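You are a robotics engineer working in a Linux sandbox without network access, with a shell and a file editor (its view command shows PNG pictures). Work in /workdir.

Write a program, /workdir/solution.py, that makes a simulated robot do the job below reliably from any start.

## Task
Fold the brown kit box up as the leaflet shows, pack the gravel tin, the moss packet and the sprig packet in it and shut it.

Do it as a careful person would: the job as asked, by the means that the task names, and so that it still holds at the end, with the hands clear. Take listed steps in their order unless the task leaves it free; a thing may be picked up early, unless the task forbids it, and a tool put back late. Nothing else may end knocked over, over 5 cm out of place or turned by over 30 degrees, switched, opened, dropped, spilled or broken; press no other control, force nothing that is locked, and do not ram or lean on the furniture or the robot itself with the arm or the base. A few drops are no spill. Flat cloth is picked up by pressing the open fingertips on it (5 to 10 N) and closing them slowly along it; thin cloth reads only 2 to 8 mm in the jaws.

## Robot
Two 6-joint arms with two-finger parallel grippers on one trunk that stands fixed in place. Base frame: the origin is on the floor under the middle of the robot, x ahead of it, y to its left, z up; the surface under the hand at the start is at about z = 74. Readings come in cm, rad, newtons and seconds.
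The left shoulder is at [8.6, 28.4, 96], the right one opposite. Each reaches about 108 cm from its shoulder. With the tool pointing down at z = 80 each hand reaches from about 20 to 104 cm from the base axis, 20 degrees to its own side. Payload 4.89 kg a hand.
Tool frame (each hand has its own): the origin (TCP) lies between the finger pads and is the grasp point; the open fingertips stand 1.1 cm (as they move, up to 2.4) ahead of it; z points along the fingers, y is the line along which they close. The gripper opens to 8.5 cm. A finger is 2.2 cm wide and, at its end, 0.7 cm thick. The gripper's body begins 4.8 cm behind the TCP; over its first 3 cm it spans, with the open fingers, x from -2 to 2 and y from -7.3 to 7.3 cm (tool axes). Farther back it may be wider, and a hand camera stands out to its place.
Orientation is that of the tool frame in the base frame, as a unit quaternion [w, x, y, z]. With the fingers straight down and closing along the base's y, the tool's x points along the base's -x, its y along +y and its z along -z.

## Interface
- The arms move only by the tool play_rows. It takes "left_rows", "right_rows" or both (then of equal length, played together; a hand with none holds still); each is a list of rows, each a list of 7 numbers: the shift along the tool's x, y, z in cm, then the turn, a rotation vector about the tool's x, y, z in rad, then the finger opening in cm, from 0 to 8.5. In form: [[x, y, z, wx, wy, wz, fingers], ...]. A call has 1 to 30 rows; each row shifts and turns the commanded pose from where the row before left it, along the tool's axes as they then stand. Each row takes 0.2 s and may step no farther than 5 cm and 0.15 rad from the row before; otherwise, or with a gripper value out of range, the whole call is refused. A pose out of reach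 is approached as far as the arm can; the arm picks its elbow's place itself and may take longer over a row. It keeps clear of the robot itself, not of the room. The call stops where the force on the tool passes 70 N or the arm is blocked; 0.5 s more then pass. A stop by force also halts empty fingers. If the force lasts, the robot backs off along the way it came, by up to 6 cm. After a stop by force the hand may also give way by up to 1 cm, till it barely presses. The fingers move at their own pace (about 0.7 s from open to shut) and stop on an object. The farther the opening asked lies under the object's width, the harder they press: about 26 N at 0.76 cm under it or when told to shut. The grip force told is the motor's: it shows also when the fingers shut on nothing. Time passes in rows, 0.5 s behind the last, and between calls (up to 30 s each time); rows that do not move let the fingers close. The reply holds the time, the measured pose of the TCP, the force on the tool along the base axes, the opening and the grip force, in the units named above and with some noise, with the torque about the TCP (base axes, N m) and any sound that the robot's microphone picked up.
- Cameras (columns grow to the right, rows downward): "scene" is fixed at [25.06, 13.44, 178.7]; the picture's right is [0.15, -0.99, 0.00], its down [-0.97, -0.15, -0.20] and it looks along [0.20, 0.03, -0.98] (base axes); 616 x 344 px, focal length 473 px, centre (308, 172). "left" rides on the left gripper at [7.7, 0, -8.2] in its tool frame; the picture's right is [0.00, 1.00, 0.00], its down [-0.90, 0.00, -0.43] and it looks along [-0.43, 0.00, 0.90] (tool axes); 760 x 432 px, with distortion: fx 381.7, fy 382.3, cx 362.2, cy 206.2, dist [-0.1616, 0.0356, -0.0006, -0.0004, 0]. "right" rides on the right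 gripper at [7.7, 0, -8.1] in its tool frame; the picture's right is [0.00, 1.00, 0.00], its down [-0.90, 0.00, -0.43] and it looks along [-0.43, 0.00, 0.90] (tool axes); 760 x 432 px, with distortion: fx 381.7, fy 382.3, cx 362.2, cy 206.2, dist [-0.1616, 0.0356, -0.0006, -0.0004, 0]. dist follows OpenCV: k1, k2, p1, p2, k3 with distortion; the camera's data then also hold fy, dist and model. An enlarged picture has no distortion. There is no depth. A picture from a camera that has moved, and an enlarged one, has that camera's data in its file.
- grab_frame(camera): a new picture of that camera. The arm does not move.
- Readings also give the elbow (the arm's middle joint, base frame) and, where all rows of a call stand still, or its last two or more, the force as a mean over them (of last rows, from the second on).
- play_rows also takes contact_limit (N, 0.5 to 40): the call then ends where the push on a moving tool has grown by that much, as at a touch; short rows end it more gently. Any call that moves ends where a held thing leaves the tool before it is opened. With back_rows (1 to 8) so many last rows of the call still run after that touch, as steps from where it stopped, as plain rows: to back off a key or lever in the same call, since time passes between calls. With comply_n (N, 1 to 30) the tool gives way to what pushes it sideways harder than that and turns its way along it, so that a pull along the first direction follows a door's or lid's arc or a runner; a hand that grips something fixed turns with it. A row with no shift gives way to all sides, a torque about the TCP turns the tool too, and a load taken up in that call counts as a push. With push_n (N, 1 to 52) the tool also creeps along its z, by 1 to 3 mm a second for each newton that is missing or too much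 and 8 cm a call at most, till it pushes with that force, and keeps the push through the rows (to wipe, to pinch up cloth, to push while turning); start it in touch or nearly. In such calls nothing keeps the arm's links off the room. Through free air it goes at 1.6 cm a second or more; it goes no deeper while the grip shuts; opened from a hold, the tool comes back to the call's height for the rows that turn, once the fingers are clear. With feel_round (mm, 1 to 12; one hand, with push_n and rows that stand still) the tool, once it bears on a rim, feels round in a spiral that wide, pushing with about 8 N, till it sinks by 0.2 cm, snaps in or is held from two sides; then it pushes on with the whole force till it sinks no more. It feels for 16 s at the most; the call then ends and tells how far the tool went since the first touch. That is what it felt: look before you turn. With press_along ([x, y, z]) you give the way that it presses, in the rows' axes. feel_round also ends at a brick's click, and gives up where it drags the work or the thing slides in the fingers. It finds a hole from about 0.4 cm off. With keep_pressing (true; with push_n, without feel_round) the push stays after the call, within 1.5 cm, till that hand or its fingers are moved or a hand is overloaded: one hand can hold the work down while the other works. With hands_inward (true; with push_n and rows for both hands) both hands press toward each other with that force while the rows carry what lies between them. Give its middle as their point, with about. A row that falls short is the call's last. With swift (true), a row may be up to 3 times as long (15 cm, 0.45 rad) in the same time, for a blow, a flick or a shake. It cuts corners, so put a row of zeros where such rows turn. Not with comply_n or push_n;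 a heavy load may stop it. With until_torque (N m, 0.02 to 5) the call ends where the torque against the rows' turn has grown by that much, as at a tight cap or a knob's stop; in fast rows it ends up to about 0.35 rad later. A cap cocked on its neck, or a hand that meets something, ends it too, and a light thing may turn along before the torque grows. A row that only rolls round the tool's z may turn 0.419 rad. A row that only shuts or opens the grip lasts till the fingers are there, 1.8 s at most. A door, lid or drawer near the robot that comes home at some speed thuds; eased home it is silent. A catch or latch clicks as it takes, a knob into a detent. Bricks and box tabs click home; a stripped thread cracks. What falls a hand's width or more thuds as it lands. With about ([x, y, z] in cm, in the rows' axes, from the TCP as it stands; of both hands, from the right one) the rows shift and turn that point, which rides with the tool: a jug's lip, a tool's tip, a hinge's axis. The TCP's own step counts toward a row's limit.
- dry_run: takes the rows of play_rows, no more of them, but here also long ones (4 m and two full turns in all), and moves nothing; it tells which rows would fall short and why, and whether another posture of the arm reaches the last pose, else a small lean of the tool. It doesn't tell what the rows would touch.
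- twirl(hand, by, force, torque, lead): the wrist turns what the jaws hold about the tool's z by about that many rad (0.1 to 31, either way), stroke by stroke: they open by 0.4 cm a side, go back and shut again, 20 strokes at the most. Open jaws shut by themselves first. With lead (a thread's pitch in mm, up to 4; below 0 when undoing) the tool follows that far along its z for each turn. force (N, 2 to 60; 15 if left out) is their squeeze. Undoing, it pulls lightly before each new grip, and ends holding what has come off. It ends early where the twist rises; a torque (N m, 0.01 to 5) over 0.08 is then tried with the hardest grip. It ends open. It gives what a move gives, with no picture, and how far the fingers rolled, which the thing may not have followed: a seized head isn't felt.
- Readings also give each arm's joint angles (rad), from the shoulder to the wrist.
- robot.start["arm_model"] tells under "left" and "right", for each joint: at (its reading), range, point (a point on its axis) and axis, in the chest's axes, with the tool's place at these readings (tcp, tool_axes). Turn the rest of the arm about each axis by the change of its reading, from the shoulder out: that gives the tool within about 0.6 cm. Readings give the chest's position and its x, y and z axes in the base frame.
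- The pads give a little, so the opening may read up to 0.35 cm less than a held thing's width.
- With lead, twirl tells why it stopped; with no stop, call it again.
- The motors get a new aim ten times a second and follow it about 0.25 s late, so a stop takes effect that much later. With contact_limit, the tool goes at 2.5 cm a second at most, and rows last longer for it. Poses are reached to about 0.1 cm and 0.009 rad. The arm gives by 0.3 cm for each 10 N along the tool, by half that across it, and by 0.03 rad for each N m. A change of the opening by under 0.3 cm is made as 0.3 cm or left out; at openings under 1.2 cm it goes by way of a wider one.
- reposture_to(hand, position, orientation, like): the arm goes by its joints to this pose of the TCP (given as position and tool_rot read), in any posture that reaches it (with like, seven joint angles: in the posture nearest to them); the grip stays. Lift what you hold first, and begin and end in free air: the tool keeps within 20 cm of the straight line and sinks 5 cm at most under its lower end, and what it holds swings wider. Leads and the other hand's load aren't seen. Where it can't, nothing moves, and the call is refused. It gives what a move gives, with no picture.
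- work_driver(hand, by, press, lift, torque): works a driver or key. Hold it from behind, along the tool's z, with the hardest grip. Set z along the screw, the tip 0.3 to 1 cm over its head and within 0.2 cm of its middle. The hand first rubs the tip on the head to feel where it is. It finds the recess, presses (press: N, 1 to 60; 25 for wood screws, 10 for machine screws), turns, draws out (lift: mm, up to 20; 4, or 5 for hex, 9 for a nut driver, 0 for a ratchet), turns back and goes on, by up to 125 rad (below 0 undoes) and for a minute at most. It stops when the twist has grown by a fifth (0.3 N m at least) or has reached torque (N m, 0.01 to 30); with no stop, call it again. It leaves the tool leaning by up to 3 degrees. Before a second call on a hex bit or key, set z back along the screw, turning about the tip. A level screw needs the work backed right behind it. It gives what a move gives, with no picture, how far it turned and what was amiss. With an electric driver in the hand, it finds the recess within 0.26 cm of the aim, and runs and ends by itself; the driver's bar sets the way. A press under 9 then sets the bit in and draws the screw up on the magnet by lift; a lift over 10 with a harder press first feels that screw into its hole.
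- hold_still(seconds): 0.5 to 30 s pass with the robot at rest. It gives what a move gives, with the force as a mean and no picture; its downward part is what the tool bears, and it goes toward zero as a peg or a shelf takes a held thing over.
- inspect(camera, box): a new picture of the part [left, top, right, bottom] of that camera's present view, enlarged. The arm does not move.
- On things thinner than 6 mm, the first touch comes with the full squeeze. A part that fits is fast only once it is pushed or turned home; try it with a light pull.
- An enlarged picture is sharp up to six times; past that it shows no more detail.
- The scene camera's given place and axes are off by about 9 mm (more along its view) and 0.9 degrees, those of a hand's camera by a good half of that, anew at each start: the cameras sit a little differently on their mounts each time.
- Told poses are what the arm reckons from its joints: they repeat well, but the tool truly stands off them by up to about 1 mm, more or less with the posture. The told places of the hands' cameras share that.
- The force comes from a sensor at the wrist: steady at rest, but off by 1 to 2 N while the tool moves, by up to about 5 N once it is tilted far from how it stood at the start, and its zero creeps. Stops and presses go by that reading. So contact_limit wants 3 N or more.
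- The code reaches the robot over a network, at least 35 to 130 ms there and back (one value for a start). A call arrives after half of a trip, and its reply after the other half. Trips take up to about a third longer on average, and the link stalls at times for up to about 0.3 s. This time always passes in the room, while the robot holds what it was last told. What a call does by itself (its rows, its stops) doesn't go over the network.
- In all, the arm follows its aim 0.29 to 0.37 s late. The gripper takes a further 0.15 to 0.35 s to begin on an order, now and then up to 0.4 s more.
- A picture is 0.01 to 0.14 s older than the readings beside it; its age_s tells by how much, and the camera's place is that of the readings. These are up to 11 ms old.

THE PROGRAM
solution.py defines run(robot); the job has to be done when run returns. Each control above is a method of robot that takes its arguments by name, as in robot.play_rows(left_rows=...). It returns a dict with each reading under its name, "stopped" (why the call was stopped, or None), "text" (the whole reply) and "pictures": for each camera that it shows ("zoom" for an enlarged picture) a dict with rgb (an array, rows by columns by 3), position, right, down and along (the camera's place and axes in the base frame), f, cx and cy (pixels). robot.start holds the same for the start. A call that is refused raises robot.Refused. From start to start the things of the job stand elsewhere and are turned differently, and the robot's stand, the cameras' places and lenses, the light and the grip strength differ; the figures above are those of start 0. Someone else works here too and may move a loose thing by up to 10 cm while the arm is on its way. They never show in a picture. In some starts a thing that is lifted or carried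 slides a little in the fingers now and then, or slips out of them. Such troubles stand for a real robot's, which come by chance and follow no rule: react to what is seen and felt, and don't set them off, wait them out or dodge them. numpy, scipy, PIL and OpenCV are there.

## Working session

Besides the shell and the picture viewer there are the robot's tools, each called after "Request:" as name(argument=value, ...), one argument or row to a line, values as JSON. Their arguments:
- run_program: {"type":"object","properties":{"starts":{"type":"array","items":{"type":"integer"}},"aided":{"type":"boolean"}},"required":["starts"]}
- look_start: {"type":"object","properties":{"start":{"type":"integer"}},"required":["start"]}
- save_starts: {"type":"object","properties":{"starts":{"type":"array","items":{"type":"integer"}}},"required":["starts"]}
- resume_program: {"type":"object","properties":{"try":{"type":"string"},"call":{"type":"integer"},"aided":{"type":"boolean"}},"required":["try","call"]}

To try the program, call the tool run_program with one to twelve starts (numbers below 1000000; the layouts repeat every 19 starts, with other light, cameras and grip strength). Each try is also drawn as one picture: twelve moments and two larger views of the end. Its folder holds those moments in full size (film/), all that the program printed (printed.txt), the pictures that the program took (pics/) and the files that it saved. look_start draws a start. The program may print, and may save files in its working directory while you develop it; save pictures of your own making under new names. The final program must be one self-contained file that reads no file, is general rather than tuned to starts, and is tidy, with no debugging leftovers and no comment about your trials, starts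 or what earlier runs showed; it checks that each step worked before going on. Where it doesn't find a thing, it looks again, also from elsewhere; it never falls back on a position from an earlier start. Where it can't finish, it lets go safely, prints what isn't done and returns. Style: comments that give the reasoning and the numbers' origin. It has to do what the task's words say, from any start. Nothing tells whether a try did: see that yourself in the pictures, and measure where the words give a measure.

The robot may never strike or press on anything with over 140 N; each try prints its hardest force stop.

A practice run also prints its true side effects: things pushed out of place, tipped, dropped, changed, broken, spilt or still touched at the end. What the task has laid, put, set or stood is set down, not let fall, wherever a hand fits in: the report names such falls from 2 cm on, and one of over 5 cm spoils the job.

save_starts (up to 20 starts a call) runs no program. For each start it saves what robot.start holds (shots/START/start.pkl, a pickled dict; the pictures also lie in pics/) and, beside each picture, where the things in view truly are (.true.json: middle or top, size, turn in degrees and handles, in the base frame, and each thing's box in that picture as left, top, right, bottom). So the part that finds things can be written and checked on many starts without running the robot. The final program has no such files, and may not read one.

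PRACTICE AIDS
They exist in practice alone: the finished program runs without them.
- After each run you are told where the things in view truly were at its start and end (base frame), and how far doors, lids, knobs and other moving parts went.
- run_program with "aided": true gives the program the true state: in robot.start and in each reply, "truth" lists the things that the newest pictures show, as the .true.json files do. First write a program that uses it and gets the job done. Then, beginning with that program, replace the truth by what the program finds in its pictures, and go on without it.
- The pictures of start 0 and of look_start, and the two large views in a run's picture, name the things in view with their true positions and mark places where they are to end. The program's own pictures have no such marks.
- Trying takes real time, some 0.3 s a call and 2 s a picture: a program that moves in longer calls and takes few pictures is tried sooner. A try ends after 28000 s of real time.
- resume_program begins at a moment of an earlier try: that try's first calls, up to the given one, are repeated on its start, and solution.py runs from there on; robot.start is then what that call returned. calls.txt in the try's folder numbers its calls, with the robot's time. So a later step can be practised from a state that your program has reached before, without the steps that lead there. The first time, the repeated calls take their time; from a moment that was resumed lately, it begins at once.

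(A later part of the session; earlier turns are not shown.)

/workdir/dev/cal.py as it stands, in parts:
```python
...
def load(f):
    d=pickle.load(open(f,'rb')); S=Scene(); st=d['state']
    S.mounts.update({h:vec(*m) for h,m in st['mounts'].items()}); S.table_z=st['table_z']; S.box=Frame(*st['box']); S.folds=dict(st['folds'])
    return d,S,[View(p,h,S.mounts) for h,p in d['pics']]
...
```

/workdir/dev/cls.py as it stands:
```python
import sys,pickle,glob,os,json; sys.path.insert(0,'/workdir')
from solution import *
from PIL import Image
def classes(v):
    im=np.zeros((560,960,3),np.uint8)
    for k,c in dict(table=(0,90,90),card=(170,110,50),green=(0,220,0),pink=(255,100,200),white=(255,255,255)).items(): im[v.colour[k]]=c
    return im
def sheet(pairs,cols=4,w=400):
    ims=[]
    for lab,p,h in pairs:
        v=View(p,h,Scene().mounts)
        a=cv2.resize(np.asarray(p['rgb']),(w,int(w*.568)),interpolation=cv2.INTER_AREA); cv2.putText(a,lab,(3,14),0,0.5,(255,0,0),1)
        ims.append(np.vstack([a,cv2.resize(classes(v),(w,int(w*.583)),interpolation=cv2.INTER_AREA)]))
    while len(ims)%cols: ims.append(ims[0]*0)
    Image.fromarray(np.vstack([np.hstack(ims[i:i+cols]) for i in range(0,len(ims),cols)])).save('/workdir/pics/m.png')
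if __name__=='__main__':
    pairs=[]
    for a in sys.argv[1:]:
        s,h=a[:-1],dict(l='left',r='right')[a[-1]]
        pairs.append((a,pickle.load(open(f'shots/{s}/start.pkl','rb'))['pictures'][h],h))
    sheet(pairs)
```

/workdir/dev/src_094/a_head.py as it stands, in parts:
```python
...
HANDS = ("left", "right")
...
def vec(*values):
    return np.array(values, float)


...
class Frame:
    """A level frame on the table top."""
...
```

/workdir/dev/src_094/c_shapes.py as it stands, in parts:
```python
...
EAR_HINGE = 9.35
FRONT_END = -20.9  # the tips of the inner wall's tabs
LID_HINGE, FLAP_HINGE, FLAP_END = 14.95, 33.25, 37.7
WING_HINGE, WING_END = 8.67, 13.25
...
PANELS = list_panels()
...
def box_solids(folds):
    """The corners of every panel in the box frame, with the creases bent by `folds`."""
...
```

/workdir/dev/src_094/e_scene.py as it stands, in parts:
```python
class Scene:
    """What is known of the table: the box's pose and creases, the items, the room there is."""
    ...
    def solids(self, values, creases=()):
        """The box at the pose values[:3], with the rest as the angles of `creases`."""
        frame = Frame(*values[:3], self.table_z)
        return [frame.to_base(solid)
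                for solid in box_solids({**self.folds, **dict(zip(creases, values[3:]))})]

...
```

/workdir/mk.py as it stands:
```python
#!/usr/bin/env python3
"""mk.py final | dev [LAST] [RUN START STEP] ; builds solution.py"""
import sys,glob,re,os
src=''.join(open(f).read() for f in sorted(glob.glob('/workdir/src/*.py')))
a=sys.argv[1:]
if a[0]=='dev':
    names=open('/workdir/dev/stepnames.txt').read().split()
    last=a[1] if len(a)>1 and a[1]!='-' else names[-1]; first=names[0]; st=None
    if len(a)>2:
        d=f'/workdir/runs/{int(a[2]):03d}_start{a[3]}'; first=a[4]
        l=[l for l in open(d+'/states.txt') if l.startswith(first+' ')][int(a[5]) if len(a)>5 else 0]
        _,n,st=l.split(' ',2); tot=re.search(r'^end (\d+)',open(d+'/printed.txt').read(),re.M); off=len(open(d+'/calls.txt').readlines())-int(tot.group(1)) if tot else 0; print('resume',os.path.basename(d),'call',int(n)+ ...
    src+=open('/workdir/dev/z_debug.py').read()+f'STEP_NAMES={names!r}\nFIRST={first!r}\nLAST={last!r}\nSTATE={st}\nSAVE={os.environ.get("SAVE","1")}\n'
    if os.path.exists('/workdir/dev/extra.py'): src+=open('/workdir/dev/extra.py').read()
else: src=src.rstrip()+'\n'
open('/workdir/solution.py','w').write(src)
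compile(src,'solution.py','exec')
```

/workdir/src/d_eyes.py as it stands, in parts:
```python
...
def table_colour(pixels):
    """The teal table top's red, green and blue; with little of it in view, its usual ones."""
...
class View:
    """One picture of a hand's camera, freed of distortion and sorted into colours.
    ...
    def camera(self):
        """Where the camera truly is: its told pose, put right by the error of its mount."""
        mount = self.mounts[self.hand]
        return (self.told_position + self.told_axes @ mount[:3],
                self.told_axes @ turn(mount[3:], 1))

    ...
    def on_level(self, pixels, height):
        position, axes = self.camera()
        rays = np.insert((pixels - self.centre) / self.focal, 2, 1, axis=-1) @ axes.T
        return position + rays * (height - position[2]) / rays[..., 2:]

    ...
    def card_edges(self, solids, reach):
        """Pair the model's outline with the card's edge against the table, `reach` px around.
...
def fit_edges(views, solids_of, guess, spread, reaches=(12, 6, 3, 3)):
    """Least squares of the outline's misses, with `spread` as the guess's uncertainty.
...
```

View /workdir/pics/m.png

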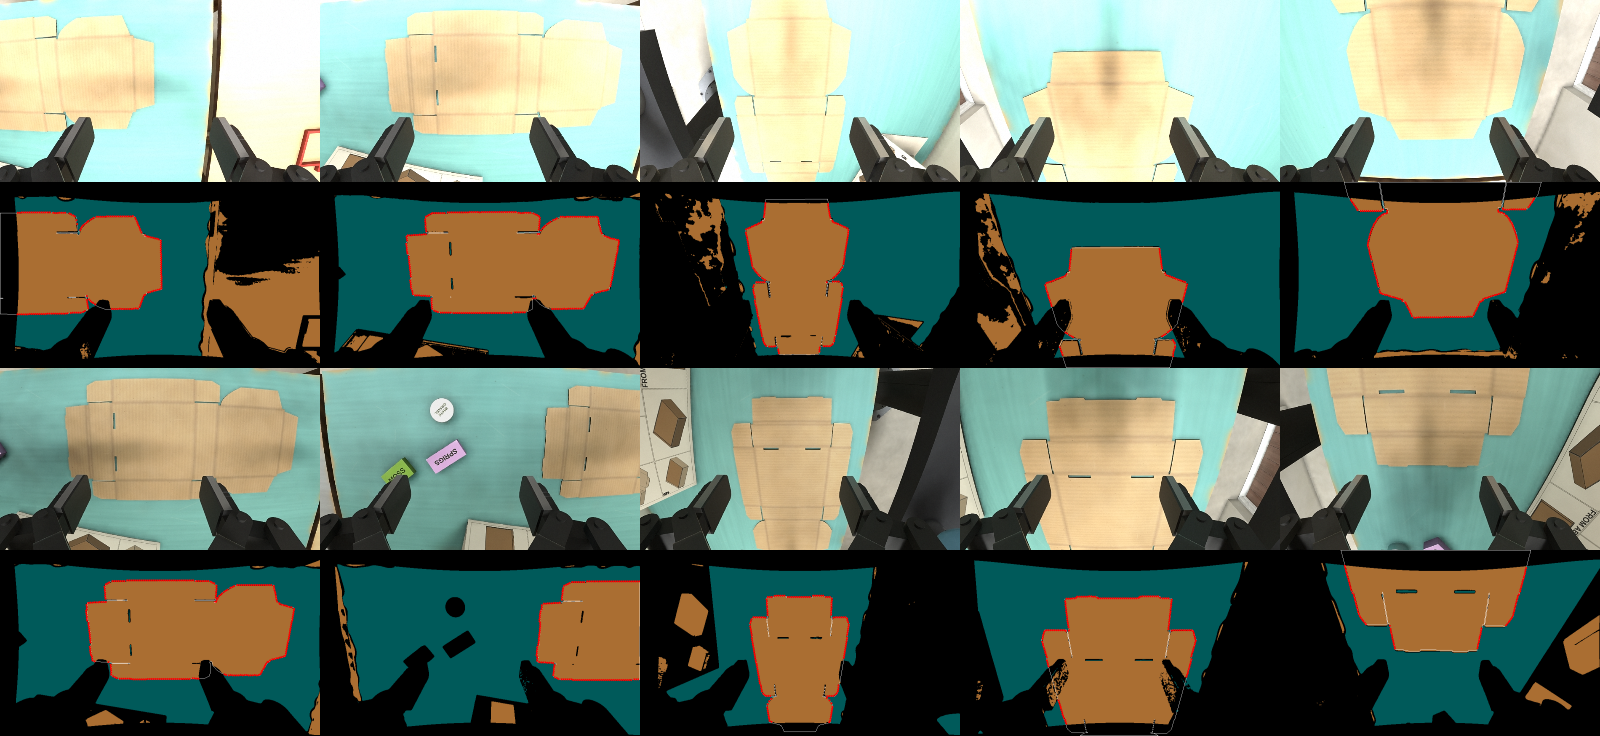

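```bash
cd /workdir && cat > /tmp/c2.py <<'E'
import sys; exec(open('/workdir/dev/cal.py').read().split("if __name__")[0])
for f in sys.argv[1:]:
    d,S,views=load(f)
    def solids_of(values):
        S.mounts.update(zip(HANDS, values[3:].reshape(2, 6))); return S.solids(values)
    guess=vec(S.box.x,S.box.y,S.box.yaw,*np.zeros(12))
    R=(30,20,12,6,3,3)
    print(f,d['tb'],guess[:3])
    for n in range(1,7):
        values,err,misses=fit_edges(views,solids_of,guess,vec(3,3,5,*[0.5]*12),reaches=R[:n])
        print(R[n-1],values,[(len(m),int((np.abs(m)<2).sum())) for m in misses])
    print([round(float(np.median(m)),2) for m in misses],[round(float(np.std(m)),2) for m in misses])
E
python3 /tmp/c2.py runs/094_start35/f01[13]_calibrate.pkl; grep -n "calibrate" runs/094_start35/log.txt | cut -c1-200 | head -3; sed -n 1,60p runs/094_start35/log.txt | cut -c1-220
```

```text
runs/094_start35/f011_calibrate.pkl [48.2  22.87  0.59] [48.57 22.01  0.01]
30 [48.16 22.82  0.44  0.13  0.03  0.39 -0.38  0.07 -0.19  0.53  0.87 -0.24  0.01  0.17 -0.51] [(168, 163), (253, 239), (256, 237), (136, 130), (165, 155), (157, 135), (122, 75), (165, 141), (196, 150), (140, 75)]
20 [48.15 22.81  0.44  0.12  0.04  0.39 -0.36  0.08 -0.18  0.53  0.84 -0.21 -0.01  0.17 -0.49] [(182, 179), (265, 265), (276, 273), (138, 138), (175, 172), (158, 139), (141, 96), (160, 129), (205, 161), (147, 87)]
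12 [48.15 22.81  0.44  0.11  0.03  0.39 -0.38  0.09 -0.18  0.54  0.85 -0.22  0.    0.17 -0.5 ] [(182, 178), (264, 264), (276, 273), (138, 137), (175, 172), (158, 142), (141, 95), (161, 151), (205, 164), (148, 87)]
6 [48.15 22.81  0.43  0.11 -0.02  0.39 -0.45  0.1  -0.17  0.55  0.88 -0.23  0.04  0.15 -0.51] [(181, 177), (265, 265), (277, 274), (138, 138), (175, 173), (158, 150), (141, 95), (160, 157), (205, 170), (147, 86)]
3 [48.15 22.81  0.43  0.1  -0.1   0.38 -0.56  0.13 -0.16  0.55  0.99 -0.23  0.16  0.15 -0.53] [(177, 174), (265, 264), (276, 266), (139, 139), (174, 171), (158, 156), (104, 95), (162, 158), (200, 191), (93, 86)]
3 [48.15 22.82  0.44  0.09 -0.11  0.38 -0.57  0.14 -0.16  0.54  1.   -0.22  0.18  0.15 -0.53] [(176, 173), (264, 263), (274, 262), (139, 138), (175, 172), (158, 153), (94, 94), (163, 158), (204, 197), (87, 85)]
[0.21, -0.04, 0.24, 0.18, 0.25, -0.17, -0.2, -0.08, -0.08, 0.14] [0.79, 0.82, 0.86, 0.64, 0.7, 0.91, 0.65, 0.9, 1.07, 0.63]
runs/094_start35/f013_calibrate.pkl [48.2  22.87  0.59] [48.84 21.96 -0.02]
30 [48.16 22.82  0.43 -0.06  0.1   0.57 -0.2   0.37 -0.14  0.24  0.56  0.3  -0.24  0.66 -0.37] [(167, 143), (252, 195), (251, 139), (134, 93), (161, 128), (159, 147), (119, 48), (162, 141), (191, 114), (139, 71)]
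20 [48.15 22.81  0.44 -0.04  0.12  0.57 -0.17  0.34 -0.12  0.22  0.55  0.33 -0.23  0.71 -0.34] [(177, 156), (264, 230), (270, 173), (140, 108), (175, 154), (160, 149), (143, 69), (157, 139), (206, 129), (146, 94)]
12 [48.15 22.82  0.44 -0.05  0.16  0.57 -0.11  0.33 -0.13  0.22  0.6   0.33 -0.18  0.71 -0.35] [(180, 164), (264, 224), (273, 176), (140, 107), (177, 159), (161, 150), (143, 90), (157, 145), (204, 126), (146, 88)]
6 [48.15 22.84  0.43 -0.08  0.24  0.57 -0.    0.37 -0.12  0.2   0.71  0.34 -0.07  0.74 -0.33] [(180, 161), (264, 218), (271, 175), (139, 106), (175, 160), (163, 150), (142, 100), (158, 145), (195, 127), (104, 81)]
3 [48.15 22.81  0.44 -0.17  0.38  0.68  0.24  0.44 -0.07  0.19  0.7   0.34 -0.08  0.71 -0.28] [(180, 149), (253, 219), (235, 208), (125, 99), (174, 156), (151, 151), (132, 101), (158, 143), (149, 96), (87, 80)]
3 [48.15 22.79  0.45 -0.28  0.37  0.78  0.23  0.56 -0.09  0.18  0.65  0.33 -0.13  0.72 -0.26] [(177, 150), (251, 233), (244, 232), (112, 99), (173, 154), (157, 149), (114, 90), (156, 142), (102, 93), (91, 84)]
[-0.11, -0.33, 0.36, 0.32, -0.27, -0.24, 0.05, 0.21, 0.07, 0.34] [1.25, 1.17, 1.19, 1.21, 1.18, 0.8, 1.35, 1.02, 1.17, 0.89]
61:== calibrate call 62
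72:   #11 calibrate [48.57 22.01  0.01] z73.98 err [ 0.37 -0.86 -0.59] {'left': array([0., 0., 0., 0., 0., 0.]), 'right': array([0., 0., 0., 0., 0., 0.])} the views of the blank disagree
73:!! trouble in calibrate : the views of the blank disagree
== survey call 0
   1     3 play l[37.97 39.92 43.99] w8.53 F[ 0  0 -1] r[ 38.   -11.94  43.99] w8.53 F[ 0 -1  0] off[50.8  7.7 14. ]
   2     4 hold off[50.8  7.7 14. ]
   5     6 play l[38.04 24.99 44.05] w8.53 F[0 0 0] r[ 37.98 -27.03  44.  ] w8.53 F[0 0 0] off[50.8  7.7 14. ]
   6     7 hold off[50.8  7.7 14. ]
   #1 search_box [50.5   6.98 14.  ] z74.00 err [-0.3  -0.72  0.  ] 
   #2 find_item sprig packet [ 50.55 -22.15 -58.  ] err [-0.85 -0.75 -1.  ] 
   #3 find_item moss packet [ 54.99 -34.13 -50.  ] err [-0.91 -0.73  2.  ] 
   #4 find_item gravel tin [ 40.21 -22.77   0.  ] err [-0.79 -0.67 45.  ] 
   #5 measure_room edge 29.5 far 68.5 leaflet [81.3, 2.6, 87.3] -100.0 
== square_up call 8
   9    12 play l[ 2.1  28.07 20.05] w8.53 F[ 0 -1  1] r[  2.12 -14.03  20.05] w8.53 F[0 0 0] off[ 0.31  0.75 -0.21]
  10    13 hold off[ 0.31  0.75 -0.21]
   #6 fit_box [51.13  6.9  14.56] z74.00 err [ 0.33 -0.83  0.77] 
  13    17 play l[ 2.97 28.03  8.93] w8.53 F[-1  0  0] off[-0.33  0.83 -0.74]
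  14    18 hold off[-0.33  0.83 -0.74]
  15    22 play l[ 2.96 28.04  1.64] w8.53 F[-1  0  0] off[-0.33  0.83 -0.74]
  16    25 play l[ 2.99 28.04  0.28] w8.53 F[0 0 1] off[-0.33  0.83 -0.74] STOP touch
  17    29 play r[ -0.04 -14.99   9.04] w8.53 F[0 0 0] off[-0.33  0.83 -0.74]
  18    30 hold off[-0.33  0.83 -0.74]
  19    34 play r[ -0.03 -15.01   1.51] w8.53 F[0 1 0] off[-0.33  0.83 -0.74]
  20    37 play r[ -0.01 -14.99   0.29] w8.53 F[0 0 1] off[-0.33  0.83 -0.74] STOP touch
  21    43 play l[ 9.39 31.15  0.13] w8.67 F[-6 -3 15] r[-6.08 -8.97  0.01] w8.76 F[ 4 -3 10] off[ -2.17   5.13 -15.45]
  22    44 play l[ 9.43 31.27  7.13] w8.53 F[-1 -1 -1] r[-6.35 -8.92  7.08] w8.53 F[0 0 0] off[ -2.2    5.13 -15.45] STOP stopped in row 3 (left hand): the held thing left the tool; the comman
  23    45 play l[ 9.41 31.21  8.57] w8.53 F[-1  0  0] r[-6.37 -8.94  8.57] w8.53 F[0 0 0] off[ -2.2    5.13 -15.45]
  24    49 play l[ 1.95 27.96 19.94] w8.53 F[ 0  0 -1] r[  1.97 -14.06  19.94] w8.53 F[0 0 0] off[ 0.43  1.13 -0.89]
  25    50 hold off[ 0.43  1.13 -0.89]
   #7 fit_box [49.06 11.13 -0.29] z73.99 err [ 0.13 -0.9   0.6 ] 
  28    52 play l[ 2.95 28.01  8.97] w8.53 F[-1 -1  0] off[-0.13  0.9  -0.6 ]
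  29    53 hold off[-0.13  0.9  -0.6 ]
  30    57 play l[ 3.   28.01  1.66] w8.53 F[-1  0  0] off[-0.13  0.9  -0.6 ]
  31    60 play l[ 3.07 28.02  0.28] w8.53 F[ 0 -1  1] off[-0.13  0.94 -0.6 ] STOP touch
  32    61 play r[  0.   -14.98   9.07] w8.53 F[0 0 0] off[-0.09  0.94 -0.6 ]
  33    62 hold off[-0.09  0.94 -0.6 ]
  34    66 play r[  0.04 -14.98   1.57] w8.53 F[0 0 1] off[-0.09  0.94 -0.6 ]
  35    69 play r[  0.05 -14.97   0.32] w8.53 F[0 0 1] off[-0.09  0.94 -0.6 ] STOP touch
  36    76 play l[ 2.2  39.4  -0.04] w8.79 F[ 1 -2 10] r[-0.48 -3.68 -0.02] w8.79 F[ 0 -7  9] off[ 0.04 12.1  -0.31]
  37    77 play l[ 2.12 40.96 -0.04] w8.79 F[-1 -4 10] r[-0.6  -2.07 -0.05] w8.79 F[ 0 -5 10] off[-0.06 13.7  -0.31]
  38    78 play l[ 2.05 41.05  7.18] w8.53 F[ 0 -1 -1] r[-0.68 -1.91  7.16] w8.53 F[0 0 0] off[-0.06 13.8  -0.31] STOP stopped in row 3 (left hand): the held thing left the tool; the comman
  39    80 play l[ 2.08 41.07  8.58] w8.53 F[ 0 -1  0] r[-0.68 -1.93  8.61] w8.53 F[0 0 0] off[-0.06 13.8  -0.31]
  40    81 play l[ 2.08 28.04 19.93] w8.53 F[-1  0  0] r[  2.01 -13.99  20.02] w8.53 F[0 0 0] off[ 0.5   2.93 -0.59]
  41    82 hold off[ 0.5   2.93 -0.59]
   #8 fit_box [49.42 24.02 -1.2 ] z73.99 err [ 0.42 -0.91 -0.6 ] 
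  44    83 play l[ 1.97 28.04 19.97] w8.53 F[ 0 -1  0] r[  1.95 -14.01  19.96] w8.53 F[0 0 0] off[-0.42  0.91  0.6 ]
  45    84 hold off[-0.42  0.91  0.6 ]
   #9 fit_box [49.37 24.06 -1.14] z73.99 err [ 0.37 -0.87 -0.55] 
  48    89 play l[ 3.06 28.03  8.98] w8.53 F[ 0 -1  0] off[-0.37  0.87  0.55]
  49    90 hold off[-0.37  0.87  0.55]
  50    94 play l[ 3.07 28.03  1.64] w8.53 F[0 0 0] off[-0.37  0.87  0.55]
  51    97 play l[ 3.06 28.03  0.29] w8.53 F[ 0 -1  1] off[-0.37  0.87  0.55] STOP touch
  52    98 play r[ -0.03 -15.04   8.96] w8.53 F[0 0 0] off[-0.37  0.87  0.55]
  53   100 hold off[-0.37  0.87  0.55]
  54   103 play r[  0.03 -14.97   1.61] w8.53 F[0 0 1] off[-0.37  0.87  0.55]
  55   106 play r[  0.02 -14.96   0.29] w8.53 F[0 0 2] off[-0.37  0.87  0.55] STOP touch
  56   109 play l[ 1.57 25.83  0.16] w8.64 F[ 3  5 13] r[ -0.54 -17.26   0.19] w8.64 F[ 2  5 12] off[-1.11 -1.09  1.44]
  57   110 play l[ 1.28 25.52  7.23] w8.53 F[ 0 -1  0] r[ -0.72 -17.47   7.2 ] w8.53 F[0 0 0] off[-1.17 -1.19  1.74] STOP stopped in row 3 (left hand): the held thing left the tool; the comman
  58   111 play l[ 1.39 25.56  8.56] w8.53 F[ 0 -1  0] r[ -0.63 -17.45   8.57] w8.53 F[0 0 0] off[-1.17 -1.19  1.74]
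  59   116 play l[ 2.01 27.98 19.98] w8.53 F[ 0  0 -1] r[  2.03 -13.97  19.97] w8.53 F[0 0 0] off[-0.3   0.87  0.59]
  60   117 hold off[-0.3   0.87  0.59]
   #10 fit_box [48.57 22.01  0.01] z73.98 err [ 0.37 -0.86 -0.59] 
```

```bash
cd /workdir && cat > dev/calrun.py <<'E'
import sys,glob,json,re,os; sys.path.insert(0,'/workdir')
import importlib; M=importlib.import_module(os.environ.get('MOD','solution')); globals().update(vars(M))
from PIL import Image
np.set_printoptions(precision=2,suppress=True,linewidth=220)
def pic(f,level=None):
    p=json.load(open(f[:-3]+'json')); p['rgb']=np.array(Image.open(f).convert('RGB'))
    if level: p['rgb']=np.clip(p['rgb']*level,0,255).astype(np.uint8)
    return p
def st_of(rd,step): return eval([l for l in open(rd+'/states.txt') if l.startswith(step+' ')][0].split(' ',2)[2])
def cal_files(rd):
    F=sorted(glob.glob(rd+'/pics/*_left.png')+glob.glob(rd+'/pics/*_right.png'))[2:]
    i=next(i for i in range(1,len(F)) if 'right' in F[i] and 'right' in F[i-1]); return F[i-10:i]
def one(a):
    rd,target=a
    st=st_of(rd,'calibrate'); S=Scene(); S.table_z=st['table_z']; S.box=Frame(*st['box']); F=cal_files(rd)
    gain={h:None for h in HANDS}; G={}
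    for h in HANDS:
        import solution
        G[h]=np.median([solution.table_colour((pic(f)['rgb'].reshape(-1,3)+4.0)[::3])[1] for f in F if h in f])
        if target: gain[h]=target/G[h]
    views=[View(pic(f,gain[h]),h,S.mounts) for f in F for h in HANDS if h in f]
    def solids_of(values):
        S.mounts.update(zip(HANDS, values[3:].reshape(2, 6))); return S.solids(values)
    guess=vec(S.box.x,S.box.y,S.box.yaw,*np.zeros(12))
    values,err,misses=fit_edges(views,solids_of,guess,vec(3,3,5,*[0.5]*12),reaches=(30,20,12,6,3,3))
    wide=[v.misses(solids_of(values),v.card_edges(solids_of(values),8)) for v in views]
    m=re.search(r'#\d+ calibrate \[(.*?)\] z\S+ err \[(.*?)\]',open(rd+'/log.txt').read()); true=vec(*m[1].split())-vec(*m[2].split())
    return f"{rd[5:]} G{G['left']:.0f},{G['right']:.0f} err{values[:3]-true} {values[3:]} n{[int((np.abs(m)<2).sum()) for m in misses]} far{[int((np.abs(m)>2.5).sum()) for m in wide]}"
if __name__=='__main__':
    from multiprocessing import Pool
    for o in Pool(8).imap(one,[(rd,float(t)) for rd in sys.argv[2:] for t in sys.argv[1].split(',')]): print(o)
E
nproc; cat dev/src_094/*.py > dev/old094.py; python3 dev/calrun.py 0 runs/094_start3[1-46-9] runs/094_start40; MOD=dev.old094 python3 dev/calrun.py 0 runs/094_start3[1-4]
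```

```text
2
```

```bash
cd /workdir && sed -i 's/globals().update(vars(M))/globals().update({k:v for k,v in vars(M).items() if k[0]!="_"})/; s/Pool(8)/Pool(2)/' dev/calrun.py && python3 dev/calrun.py 0 runs/094_start3[1-46-9] runs/094_start40; MOD=dev.old094 python3 dev/calrun.py 0 runs/094_start3[1-4]
```

```text
094_start31 G196,161 err[ 0.02 -0.01  0.01] [ 0.41  0.59 -0.68 -0.31  0.05  0.01 -0.18  0.26 -0.8  -0.32 -0.54 -0.63] n[171, 216, 225, 137, 170, 168, 110, 164, 159, 151] far[1, 25, 3, 0, 0, 0, 1, 0, 24, 0]
094_start32 G197,149 err[ 0.04 -0.14  0.16] [-0.67 -0.06 -0.74  0.11  0.23 -0.5  -0.06 -0.   -0.04  0.6   0.43  0.4 ] n[170, 246, 217, 140, 185, 168, 114, 167, 118, 97] far[0, 2, 0, 1, 1, 0, 0, 0, 48, 60]
094_start33 G189,141 err[-0.06 -0.05 -0.02] [-0.05  0.28 -1.37  0.51  0.11  0.02  0.24  0.29  0.63 -0.1   0.47 -0.05] n[179, 251, 233, 136, 162, 171, 129, 165, 166, 90] far[1, 19, 7, 0, 2, 0, 1, 1, 26, 61]
094_start34 G183,157 err[ 0.   -0.01 -0.02] [ 0.25  0.21  0.54  0.33 -0.03  0.04 -0.52  0.06  0.42  0.01 -0.13  0.09] n[174, 244, 237, 128, 176, 162, 122, 165, 190, 156] far[1, 4, 26, 0, 1, 0, 10, 2, 10, 0]
094_start36 G200,164 err[-0.08 -0.08  0.  ] [ 0.4   0.61  1.29  0.62  0.11 -0.21  0.05 -0.11  0.19  0.3   0.27  0.36] n[169, 265, 272, 117, 183, 170, 134, 166, 129, 97] far[2, 0, 1, 3, 4, 0, 2, 0, 44, 61]
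094_start37 G201,159 err[0.06 0.05 0.2 ] [-0.69  0.03  0.08  0.21  0.12 -0.3   0.01  0.4  -0.55  0.17 -0.11 -0.19] n[184, 253, 250, 113, 196, 130, 114, 159, 162, 89] far[1, 2, 1, 14, 1, 13, 2, 2, 29, 62]
094_start38 G186,158 err[ 0.07 -0.09 -0.03] [ 0.15 -0.2   0.05  0.31  0.02  0.51 -0.33 -0.06  0.84 -0.07  0.07 -0.38] n[181, 273, 260, 132, 177, 172, 93, 170, 157, 158] far[2, 0, 0, 0, 7, 0, 43, 1, 34, 0]
094_start39 G210,168 err[-0.04 -0.04 -0.04] [ 0.53  0.17  0.29  0.34 -0.27  0.24  0.59  0.04 -0.72  0.1   0.57 -0.07] n[176, 260, 247, 143, 175, 163, 131, 167, 166, 153] far[1, 1, 5, 1, 11, 0, 4, 0, 27, 0]
094_start40 G169,166 err[0.03 0.09 0.08] [ 0.18 -0.19  0.54 -0.09 -0.29 -0.28  0.05 -0.1  -0.14 -0.2  -0.14 -0.07] n[181, 254, 252, 140, 204, 175, 126, 170, 190, 157] far[1, 0, 6, 0, 1, 0, 17, 2, 8, 0]
094_start31 G196,161 err[ 0.02 -0.01  0.01] [ 0.4   0.58 -0.68 -0.31  0.05  0.01 -0.17  0.26 -0.8  -0.32 -0.54 -0.63] n[171, 217, 226, 136, 170, 168, 111, 164, 162, 151] far[1, 25, 3, 0, 0, 0, 1, 1, 24, 0]
094_start32 G197,149 err[ 0.04 -0.14  0.16] [-0.67 -0.06 -0.75  0.12  0.24 -0.5  -0.06 -0.   -0.04  0.6   0.43  0.4 ] n[170, 247, 213, 140, 185, 168, 114, 167, 117, 97] far[0, 2, 0, 1, 1, 0, 0, 0, 47, 60]
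094_start33 G189,141 err[-0.06 -0.04 -0.02] [-0.05  0.28 -1.37  0.51  0.11  0.02  0.24  0.29  0.63 -0.1   0.48 -0.05] n[179, 252, 229, 136, 162, 170, 129, 165, 166, 90] far[1, 19, 6, 0, 1, 0, 1, 1, 26, 61]
094_start34 G183,157 err[ 0.   -0.   -0.02] [ 0.25  0.21  0.54  0.33 -0.02  0.04 -0.52  0.06  0.42  0.01 -0.13  0.09] n[174, 244, 237, 128, 176, 162, 122, 165, 190, 156] far[1, 4, 26, 0, 1, 0, 10, 2, 10, 0]
```

```bash
cd /workdir && cat > dev/edgeres.py <<'E'
import sys; sys.argv=['x']+sys.argv[1:]; exec(open('/workdir/dev/calrun.py').read().split('def one')[0])
from collections import defaultdict
from multiprocessing import Pool
names=[n for n,p in PANELS.items() for _ in range(2*len(p.outline))]; flat=np.concatenate(box_solids({}))
def one(rd):
    st=st_of(rd,'calibrate'); S=Scene(); S.table_z=st['table_z']; S.box=Frame(*st['box']); F=cal_files(rd)
    views=[View(pic(f),h,S.mounts) for f in F for h in HANDS if h in f]
    def solids_of(values):
        S.mounts.update(zip(HANDS, values[3:].reshape(2, 6))); return S.solids(values)
    guess=vec(S.box.x,S.box.y,S.box.yaw,*np.zeros(12))
    values,err,misses=fit_edges(views,solids_of,guess,vec(3,3,5,*[0.5]*12),reaches=(30,20,12,8,8))
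    sol=solids_of(values); P=np.concatenate(sol); out=[]
    for i,v in enumerate(views):
        e=v.card_edges(sol,8); m=v.misses(sol,e); pos,ax=v.camera()
        for a,b,mm,px in zip(e[0],e[1],m,e[2]):
            d=(v.on_level(px[None],74.2)[0]-pos)@ax[:,2]
            k=tuple(sorted([tuple(flat[a,:2].round(1).tolist()),tuple(flat[b,:2].round(1).tolist())]))
            out.append((names[a],k,i,mm*d/v.focal))
    return out
R=defaultdict(lambda:defaultdict(list))
for o in Pool(2).map(one,sys.argv[1:]):
    for n,k,i,m in o: R[n,k][i].append(m)
for (n,k),d in sorted(R.items()):
    al=np.concatenate(list(d.values()))
    if len(al)>60: print(f'{n:15s}',k,len(al),f'{np.median(al):+.2f} |',' '.join(f'{i}:{np.median(d[i]):+.2f}' for i in sorted(d) if len(d[i])>15))
E
python3 dev/edgeres.py runs/094_start3[1-46-9] runs/094_start40 runs/090_start2[0-5]
```

```text
far back ear    ((9.4, 15.2), (13.3, 15.2)) 450 +0.08 | 0:+0.05 2:+0.15 4:+0.07 5:+0.01 6:-0.03 8:+0.18
far back ear    ((13.3, 15.2), (14.3, 13.4)) 221 +0.00 | 0:+0.01 1:+0.01 4:+0.01 5:-0.07 6:+0.01 8:+0.00
far back ear    ((14.3, 9.4), (14.3, 13.4)) 516 -0.03 | 0:-0.02 1:-0.03 2:-0.01 3:-0.04 4:-0.02 5:-0.08 6:+0.00 7:-0.08
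far front ear   ((9.4, -15.2), (13.3, -15.2)) 606 -0.01 | 2:+0.10 3:-0.02 4:+0.04 5:-0.02 7:-0.05 9:+0.07
far front ear   ((13.3, -15.2), (14.3, -13.4)) 324 -0.05 | 1:-0.06 2:-0.02 3:-0.02 4:-0.03 5:-0.07 7:-0.09 9:-0.03
far front ear   ((14.3, -13.4), (14.3, -9.4)) 721 -0.04 | 1:-0.04 2:-0.02 3:-0.04 4:-0.03 5:-0.05 7:-0.06 9:-0.03
far side        ((14.4, -9.4), (14.4, 9.4)) 2791 +0.01 | 0:+0.01 1:+0.01 2:+0.02 3:-0.00 4:+0.02 5:-0.02 7:-0.03 9:+0.01
far tab         ((3.4, -20.9), (6.8, -20.9)) 590 +0.09 | 1:+0.11 2:+0.18 3:+0.07 5:+0.07 7:+0.06 9:+0.13
far wing        ((8.7, 15.6), (10.3, 16.2)) 106 +0.01 | 0:+0.02 8:+0.01
far wing        ((8.7, 32.8), (13.2, 31.0)) 838 -0.07 | 0:-0.06 1:-0.10 2:-0.07 4:-0.04 5:-0.07 6:-0.09 8:-0.03
far wing        ((10.3, 16.2), (11.5, 17.4)) 197 -0.07 | 0:-0.05 4:-0.07 6:-0.04 8:-0.10
far wing        ((11.5, 17.4), (12.5, 18.9)) 181 -0.10 | 0:-0.06 4:-0.09 6:-0.05 8:-0.12
far wing        ((12.5, 18.9), (13.2, 20.7)) 148 -0.04 | 4:-0.05 8:-0.04
far wing        ((13.2, 20.7), (13.2, 31.0)) 1531 -0.03 | 0:-0.04 1:-0.04 2:-0.03 4:-0.04 5:-0.09 6:-0.01 8:-0.02
flap            ((-8.2, 33.2), (-7.2, 37.7)) 765 -0.01 | 0:-0.00 1:-0.02 2:+0.01 4:+0.02 6:-0.02 8:-0.01
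flap            ((-7.2, 37.7), (7.2, 37.7)) 2371 +0.11 | 0:+0.12 1:+0.10 2:+0.11 4:+0.15 6:+0.09 8:+0.09
flap            ((7.2, 37.7), (8.2, 33.2)) 771 -0.01 | 0:-0.01 1:-0.01 2:-0.03 4:-0.01 6:-0.00 8:+0.00
inner wall      ((-8.9, -15.6), (-8.6, -20.6)) 955 -0.00 | 1:-0.02 2:+0.03 3:+0.02 4:+0.06 5:+0.00 7:-0.02 9:-0.01
inner wall      ((-8.6, -20.6), (8.6, -20.6)) 1883 +0.11 | 1:+0.11 2:+0.19 3:+0.09 5:+0.10 7:+0.07 9:+0.15
inner wall      ((8.6, -20.6), (8.9, -15.6)) 872 +0.00 | 1:+0.01 2:+0.02 3:+0.01 4:-0.01 5:+0.00 7:-0.01 9:+0.00
lid             ((-8.7, 15.0), (-8.7, 33.2)) 110 +0.18 | 0:+0.28 1:+0.20 2:+0.22 8:+0.11
lid             ((-8.7, 33.2), (8.7, 33.2)) 127 +0.15 | 0:+0.21 1:+0.11 4:+0.27 6:+0.15 8:+0.10
lid             ((8.7, 15.0), (8.7, 33.2)) 142 +0.13 | 0:+0.14 1:+0.14 2:+0.10 4:+0.15 6:+0.13 8:+0.12
near back ear   ((-14.3, 9.4), (-14.3, 13.4)) 523 -0.01 | 0:-0.01 1:-0.03 2:+0.01 4:+0.04 5:-0.05 6:-0.00 7:-0.07
near back ear   ((-14.3, 13.4), (-13.3, 15.2)) 328 +0.01 | 0:-0.00 1:-0.02 2:+0.01 4:+0.05 5:-0.03 6:+0.01 8:+0.03
near back ear   ((-13.3, 15.2), (-9.4, 15.2)) 686 +0.11 | 0:+0.05 1:+0.13 2:+0.13 4:+0.08 5:+0.08 6:-0.02 8:+0.20
near front ear  ((-14.3, -13.4), (-14.3, -9.4)) 765 -0.04 | 1:-0.05 2:+0.00 3:-0.02 4:+0.03 5:-0.03 7:-0.05 9:-0.04
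near front ear  ((-14.3, -13.4), (-13.3, -15.2)) 405 -0.05 | 1:-0.09 2:-0.01 3:-0.05 4:+0.01 5:-0.05 7:-0.09 9:-0.03
near front ear  ((-13.3, -15.2), (-9.4, -15.2)) 790 +0.02 | 1:+0.03 2:+0.09 3:-0.03 4:+0.03 5:-0.00 7:-0.05 9:+0.08
near side       ((-14.4, -9.4), (-14.4, 9.4)) 2767 +0.01 | 0:+0.01 1:-0.00 2:+0.05 3:+0.03 4:+0.07 5:+0.00 7:-0.02 9:-0.01
near tab        ((-6.8, -20.9), (-3.4, -20.9)) 636 +0.10 | 1:+0.10 2:+0.18 3:+0.07 5:+0.09 7:+0.06 9:+0.14
near wing       ((-13.2, 20.7), (-13.2, 31.0)) 1736 -0.01 | 0:-0.03 1:-0.05 2:-0.00 4:+0.02 5:-0.07 6:-0.02 8:-0.01
near wing       ((-13.2, 20.7), (-12.5, 18.9)) 281 -0.04 | 0:-0.06 1:-0.08 2:-0.02 4:-0.00 8:-0.05
near wing       ((-13.2, 31.0), (-8.7, 32.8)) 880 -0.06 | 0:-0.05 1:-0.07 2:-0.06 4:-0.03 5:-0.08 6:-0.07 8:-0.03
near wing       ((-12.5, 18.9), (-11.5, 17.4)) 302 -0.09 | 0:-0.10 1:-0.13 2:-0.07 4:-0.05 6:-0.07 8:-0.12
near wing       ((-11.5, 17.4), (-10.3, 16.2)) 296 -0.06 | 0:-0.07 1:-0.11 2:-0.05 4:-0.03 5:-0.11 6:-0.04 8:-0.09
near wing       ((-10.3, 16.2), (-8.7, 15.6)) 160 +0.02 | 0:+0.01 1:+0.00 2:+0.04 8:+0.03
wall top        ((-8.9, -15.6), (-8.9, -15.0)) 61 -0.02 | 7:-0.04
```

```bash
cd /workdir && grep -n "20\.6\|20\.9\|37\.7\|FLAP_END\|FRONT_END" src/*.py && sed -i 's/-20\.6/-20.7/g; s/FRONT_END = -20.9/FRONT_END = -21.0/; s/33.25, 37.7/33.25, 37.8/' src/c_shapes.py && ./mk.py final && python3 dev/calrun.py 0 runs/094_start3[1-46-9] runs/094_start40 && python3 dev/calrun.py 90,250,300,340 runs/094_start3[1-3]
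```

```text
src/c_shapes.py:8:FRONT_END = -20.9  # the tips of the inner wall's tabs
src/c_shapes.py:9:LID_HINGE, FLAP_HINGE, FLAP_END = 14.95, 33.25, 37.7
src/c_shapes.py:34:        "inner wall": Panel("wall top", (0, -15.63), -Y, mirrored((8.9, -15.63), (8.6, -20.6))),
src/c_shapes.py:38:        "flap": Panel("lid", (0, FLAP_HINGE), Y, mirrored((8.2, FLAP_HINGE), (7.2, FLAP_END))),
src/c_shapes.py:50:        panels[f"{side} tab"] = Panel("inner wall", (0, -20.6), -Y, [
src/c_shapes.py:51:            (sx * x, y) for x in (3.4, 6.8) for y in (-20.6, FRONT_END)])
src/f_job.py:130:        self.place = self.work_place(np.clip(max(in_line, default=0) - FRONT_END + 4, 22, 28))
src/f_job.py:647:        fold = partial(self.crease, "left", (0, FLAP_HINGE), Y, FLAP_END - FLAP_HINGE, tool(-X),
094_start31 G196,161 err[0.01 0.01 0.01] [ 0.4   0.39 -0.71 -0.56  0.07  0.01 -0.15  0.18 -0.83 -0.41 -0.59 -0.64] n[172, 247, 247, 135, 167, 169, 126, 168, 179, 151] far[1, 1, 1, 0, 2, 0, 3, 0, 9, 0]
094_start32 G197,149 err[ 0.04 -0.17  0.16] [-0.64 -0.17 -0.78 -0.02  0.15 -0.51 -0.06 -0.19 -0.1   0.4   0.42  0.37] n[173, 263, 225, 141, 183, 169, 124, 168, 145, 156] far[1, 1, 0, 0, 2, 0, 2, 0, 45, 1]
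094_start33 G189,141 err[-0.07 -0.09 -0.02] [-0.08  0.22 -1.38  0.43  0.14  0.03  0.25  0.06  0.58 -0.37  0.45 -0.01] n[177, 278, 249, 136, 191, 173, 127, 174, 162, 142] far[1, 1, 1, 0, 3, 0, 2, 0, 25, 1]
094_start34 G183,157 err[ 0.    0.   -0.02] [ 0.23  0.09  0.52  0.17  0.02  0.05 -0.48 -0.05  0.37 -0.13 -0.21  0.1 ] n[173, 254, 265, 128, 177, 165, 136, 172, 185, 157] far[1, 1, 0, 0, 1, 0, 1, 0, 8, 0]
094_start36 G200,164 err[-0.08 -0.12 -0.  ] [ 0.4   0.53  1.28  0.5   0.1  -0.21  0.06 -0.31  0.13  0.06  0.25  0.38] n[170, 264, 266, 140, 181, 172, 143, 168, 146, 149] far[2, 1, 1, 0, 3, 0, 3, 0, 47, 1]
094_start37 G201,159 err[0.07 0.   0.19] [-0.69 -0.06  0.07  0.08  0.12 -0.3   0.02  0.24 -0.6  -0.02 -0.12 -0.17] n[180, 260, 269, 138, 198, 162, 128, 166, 153, 93] far[1, 0, 2, 0, 2, 0, 3, 0, 40, 57]
094_start38 G186,158 err[ 0.07 -0.06 -0.03] [ 0.12 -0.18  0.03  0.32  0.09  0.53 -0.35 -0.13  0.82 -0.16  0.1  -0.36] n[182, 274, 265, 133, 182, 173, 136, 172, 171, 159] far[1, 0, 0, 0, 3, 0, 2, 0, 27, 0]
094_start39 G210,168 err[-0.04 -0.02 -0.04] [ 0.5   0.01  0.26  0.13 -0.21  0.25  0.59 -0.05 -0.76  0.01  0.57 -0.05] n[176, 259, 272, 145, 200, 164, 134, 170, 191, 154] far[1, 1, 0, 0, 3, 0, 1, 0, 6, 0]
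094_start40 G169,166 err[0.03 0.08 0.08] [ 0.19 -0.3   0.53 -0.25 -0.3  -0.28  0.08 -0.14 -0.18 -0.25 -0.21 -0.08] n[180, 258, 275, 141, 205, 177, 135, 169, 187, 158] far[1, 1, 1, 0, 2, 0, 6, 0, 7, 0]
094_start31 G196,161 err[0.01 0.01 0.01] [ 0.4   0.39 -0.72 -0.57  0.07  0.01 -0.15  0.18 -0.84 -0.41 -0.59 -0.63] n[171, 246, 247, 135, 167, 169, 125, 168, 179, 151] far[1, 1, 2, 0, 2, 0, 2, 0, 8, 0]
094_start31 G196,161 err[0.01 0.01 0.03] [ 0.37  0.4  -0.7  -0.54  0.11  0.01 -0.19  0.18 -0.84 -0.42 -0.52 -0.6 ] n[171, 67, 221, 122, 167, 147, 126, 161, 180, 151] far[0, 1, 1, 0, 2, 0, 2, 0, 9, 0]
094_start31 G196,161 err[-0.02  0.   -0.04] [ 0.31  0.39 -0.73 -0.53  0.22  0.05 -0.14  0.16 -0.78 -0.42 -0.61 -0.54] n[154, 22, 149, 68, 127, 25, 114, 93, 138, 76] far[4, 0, 1, 0, 1, 0, 3, 1, 8, 4]
094_start31 G196,161 err[ 0.01  0.03 -0.13] [ 0.33  0.31 -0.58 -0.69  0.24  0.08 -0.12  0.13 -0.72 -0.46 -0.63 -0.53] n[56, 20, 113, 31, 27, 0, 93, 51, 55, 45] far[4, 0, 1, 0, 1, 0, 1, 0, 5, 0]
094_start32 G197,149 err[ 0.04 -0.17  0.16] [-0.65 -0.17 -0.8  -0.02  0.16 -0.51 -0.06 -0.19 -0.1   0.39  0.42  0.37] n[173, 263, 223, 141, 183, 169, 124, 168, 145, 157] far[2, 2, 1, 0, 1, 0, 2, 0, 41, 1]
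094_start32 G197,149 err[ 0.03 -0.17  0.15] [-0.69 -0.15 -0.8   0.02  0.24 -0.5  -0.06 -0.19 -0.07  0.41  0.43  0.35] n[174, 265, 177, 129, 185, 170, 124, 155, 134, 111] far[2, 1, 7, 0, 1, 0, 2, 0, 39, 1]
094_start32 G197,149 err[ 0.   -0.16  0.12] [-0.7  -0.11 -0.82  0.09  0.25 -0.46 -0.03 -0.15 -0.09  0.49  0.43  0.37] n[176, 241, 132, 101, 181, 164, 117, 124, 75, 88] far[1, 3, 0, 0, 1, 0, 0, 2, 34, 1]
094_start32 G197,149 err[-0.04 -0.15  0.08] [-0.67 -0.2  -0.92 -0.02  0.25 -0.42 -0.07 -0.31  0.04  0.16  0.46  0.39] n[158, 41, 114, 54, 163, 66, 88, 64, 64, 29] far[12, 1, 1, 0, 2, 0, 4, 3, 24, 0]
094_start33 G189,141 err[-0.07 -0.09 -0.02] [-0.07  0.22 -1.4   0.43  0.14  0.03  0.25  0.06  0.58 -0.38  0.45 -0.01] n[177, 278, 249, 137, 191, 173, 127, 174, 164, 142] far[1, 1, 1, 0, 2, 0, 2, 0, 25, 1]
094_start33 G189,141 err[-0.07 -0.08 -0.02] [-0.12  0.2  -1.36  0.41  0.21  0.04  0.23  0.1   0.6  -0.33  0.48 -0.02] n[177, 279, 235, 137, 191, 171, 126, 174, 159, 74] far[2, 0, 0, 0, 1, 0, 2, 0, 26, 2]
094_start33 G189,141 err[-0.07 -0.09 -0.03] [-0.07  0.22 -1.42  0.43  0.14  0.06  0.29  0.07  0.55 -0.35  0.39 -0.04] n[175, 106, 192, 125, 183, 132, 124, 128, 133, 92] far[3, 0, 2, 0, 4, 0, 2, 0, 28, 2]
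094_start33 G189,141 err[-0.04 -0.1  -0.08] [-0.05  0.08 -1.37  0.23  0.11  0.09  0.24 -0.    0.56 -0.46  0.4  -0.08] n[76, 48, 139, 81, 101, 36, 81, 99, 48, 61] far[4, 0, 2, 0, 0, 0, 3, 1, 13, 0]
```

```bash
cd /workdir && cat > /tmp/v.py <<'E'
import sys; A=sys.argv[1:]; sys.argv=['x']; exec(open('/workdir/dev/calrun.py').read().split('def one')[0]); exec(open('/workdir/dev/cls.py').read().split("if __name__")[0])
F=cal_files('runs/094_start31'); 
sheet([(f'{i} x{g}',pic(F[i],g),'right') for g in (1.55,1.86) for i in (1,3,5,9)])
E
python3 /tmp/v.py
```

```text
(no output)
```

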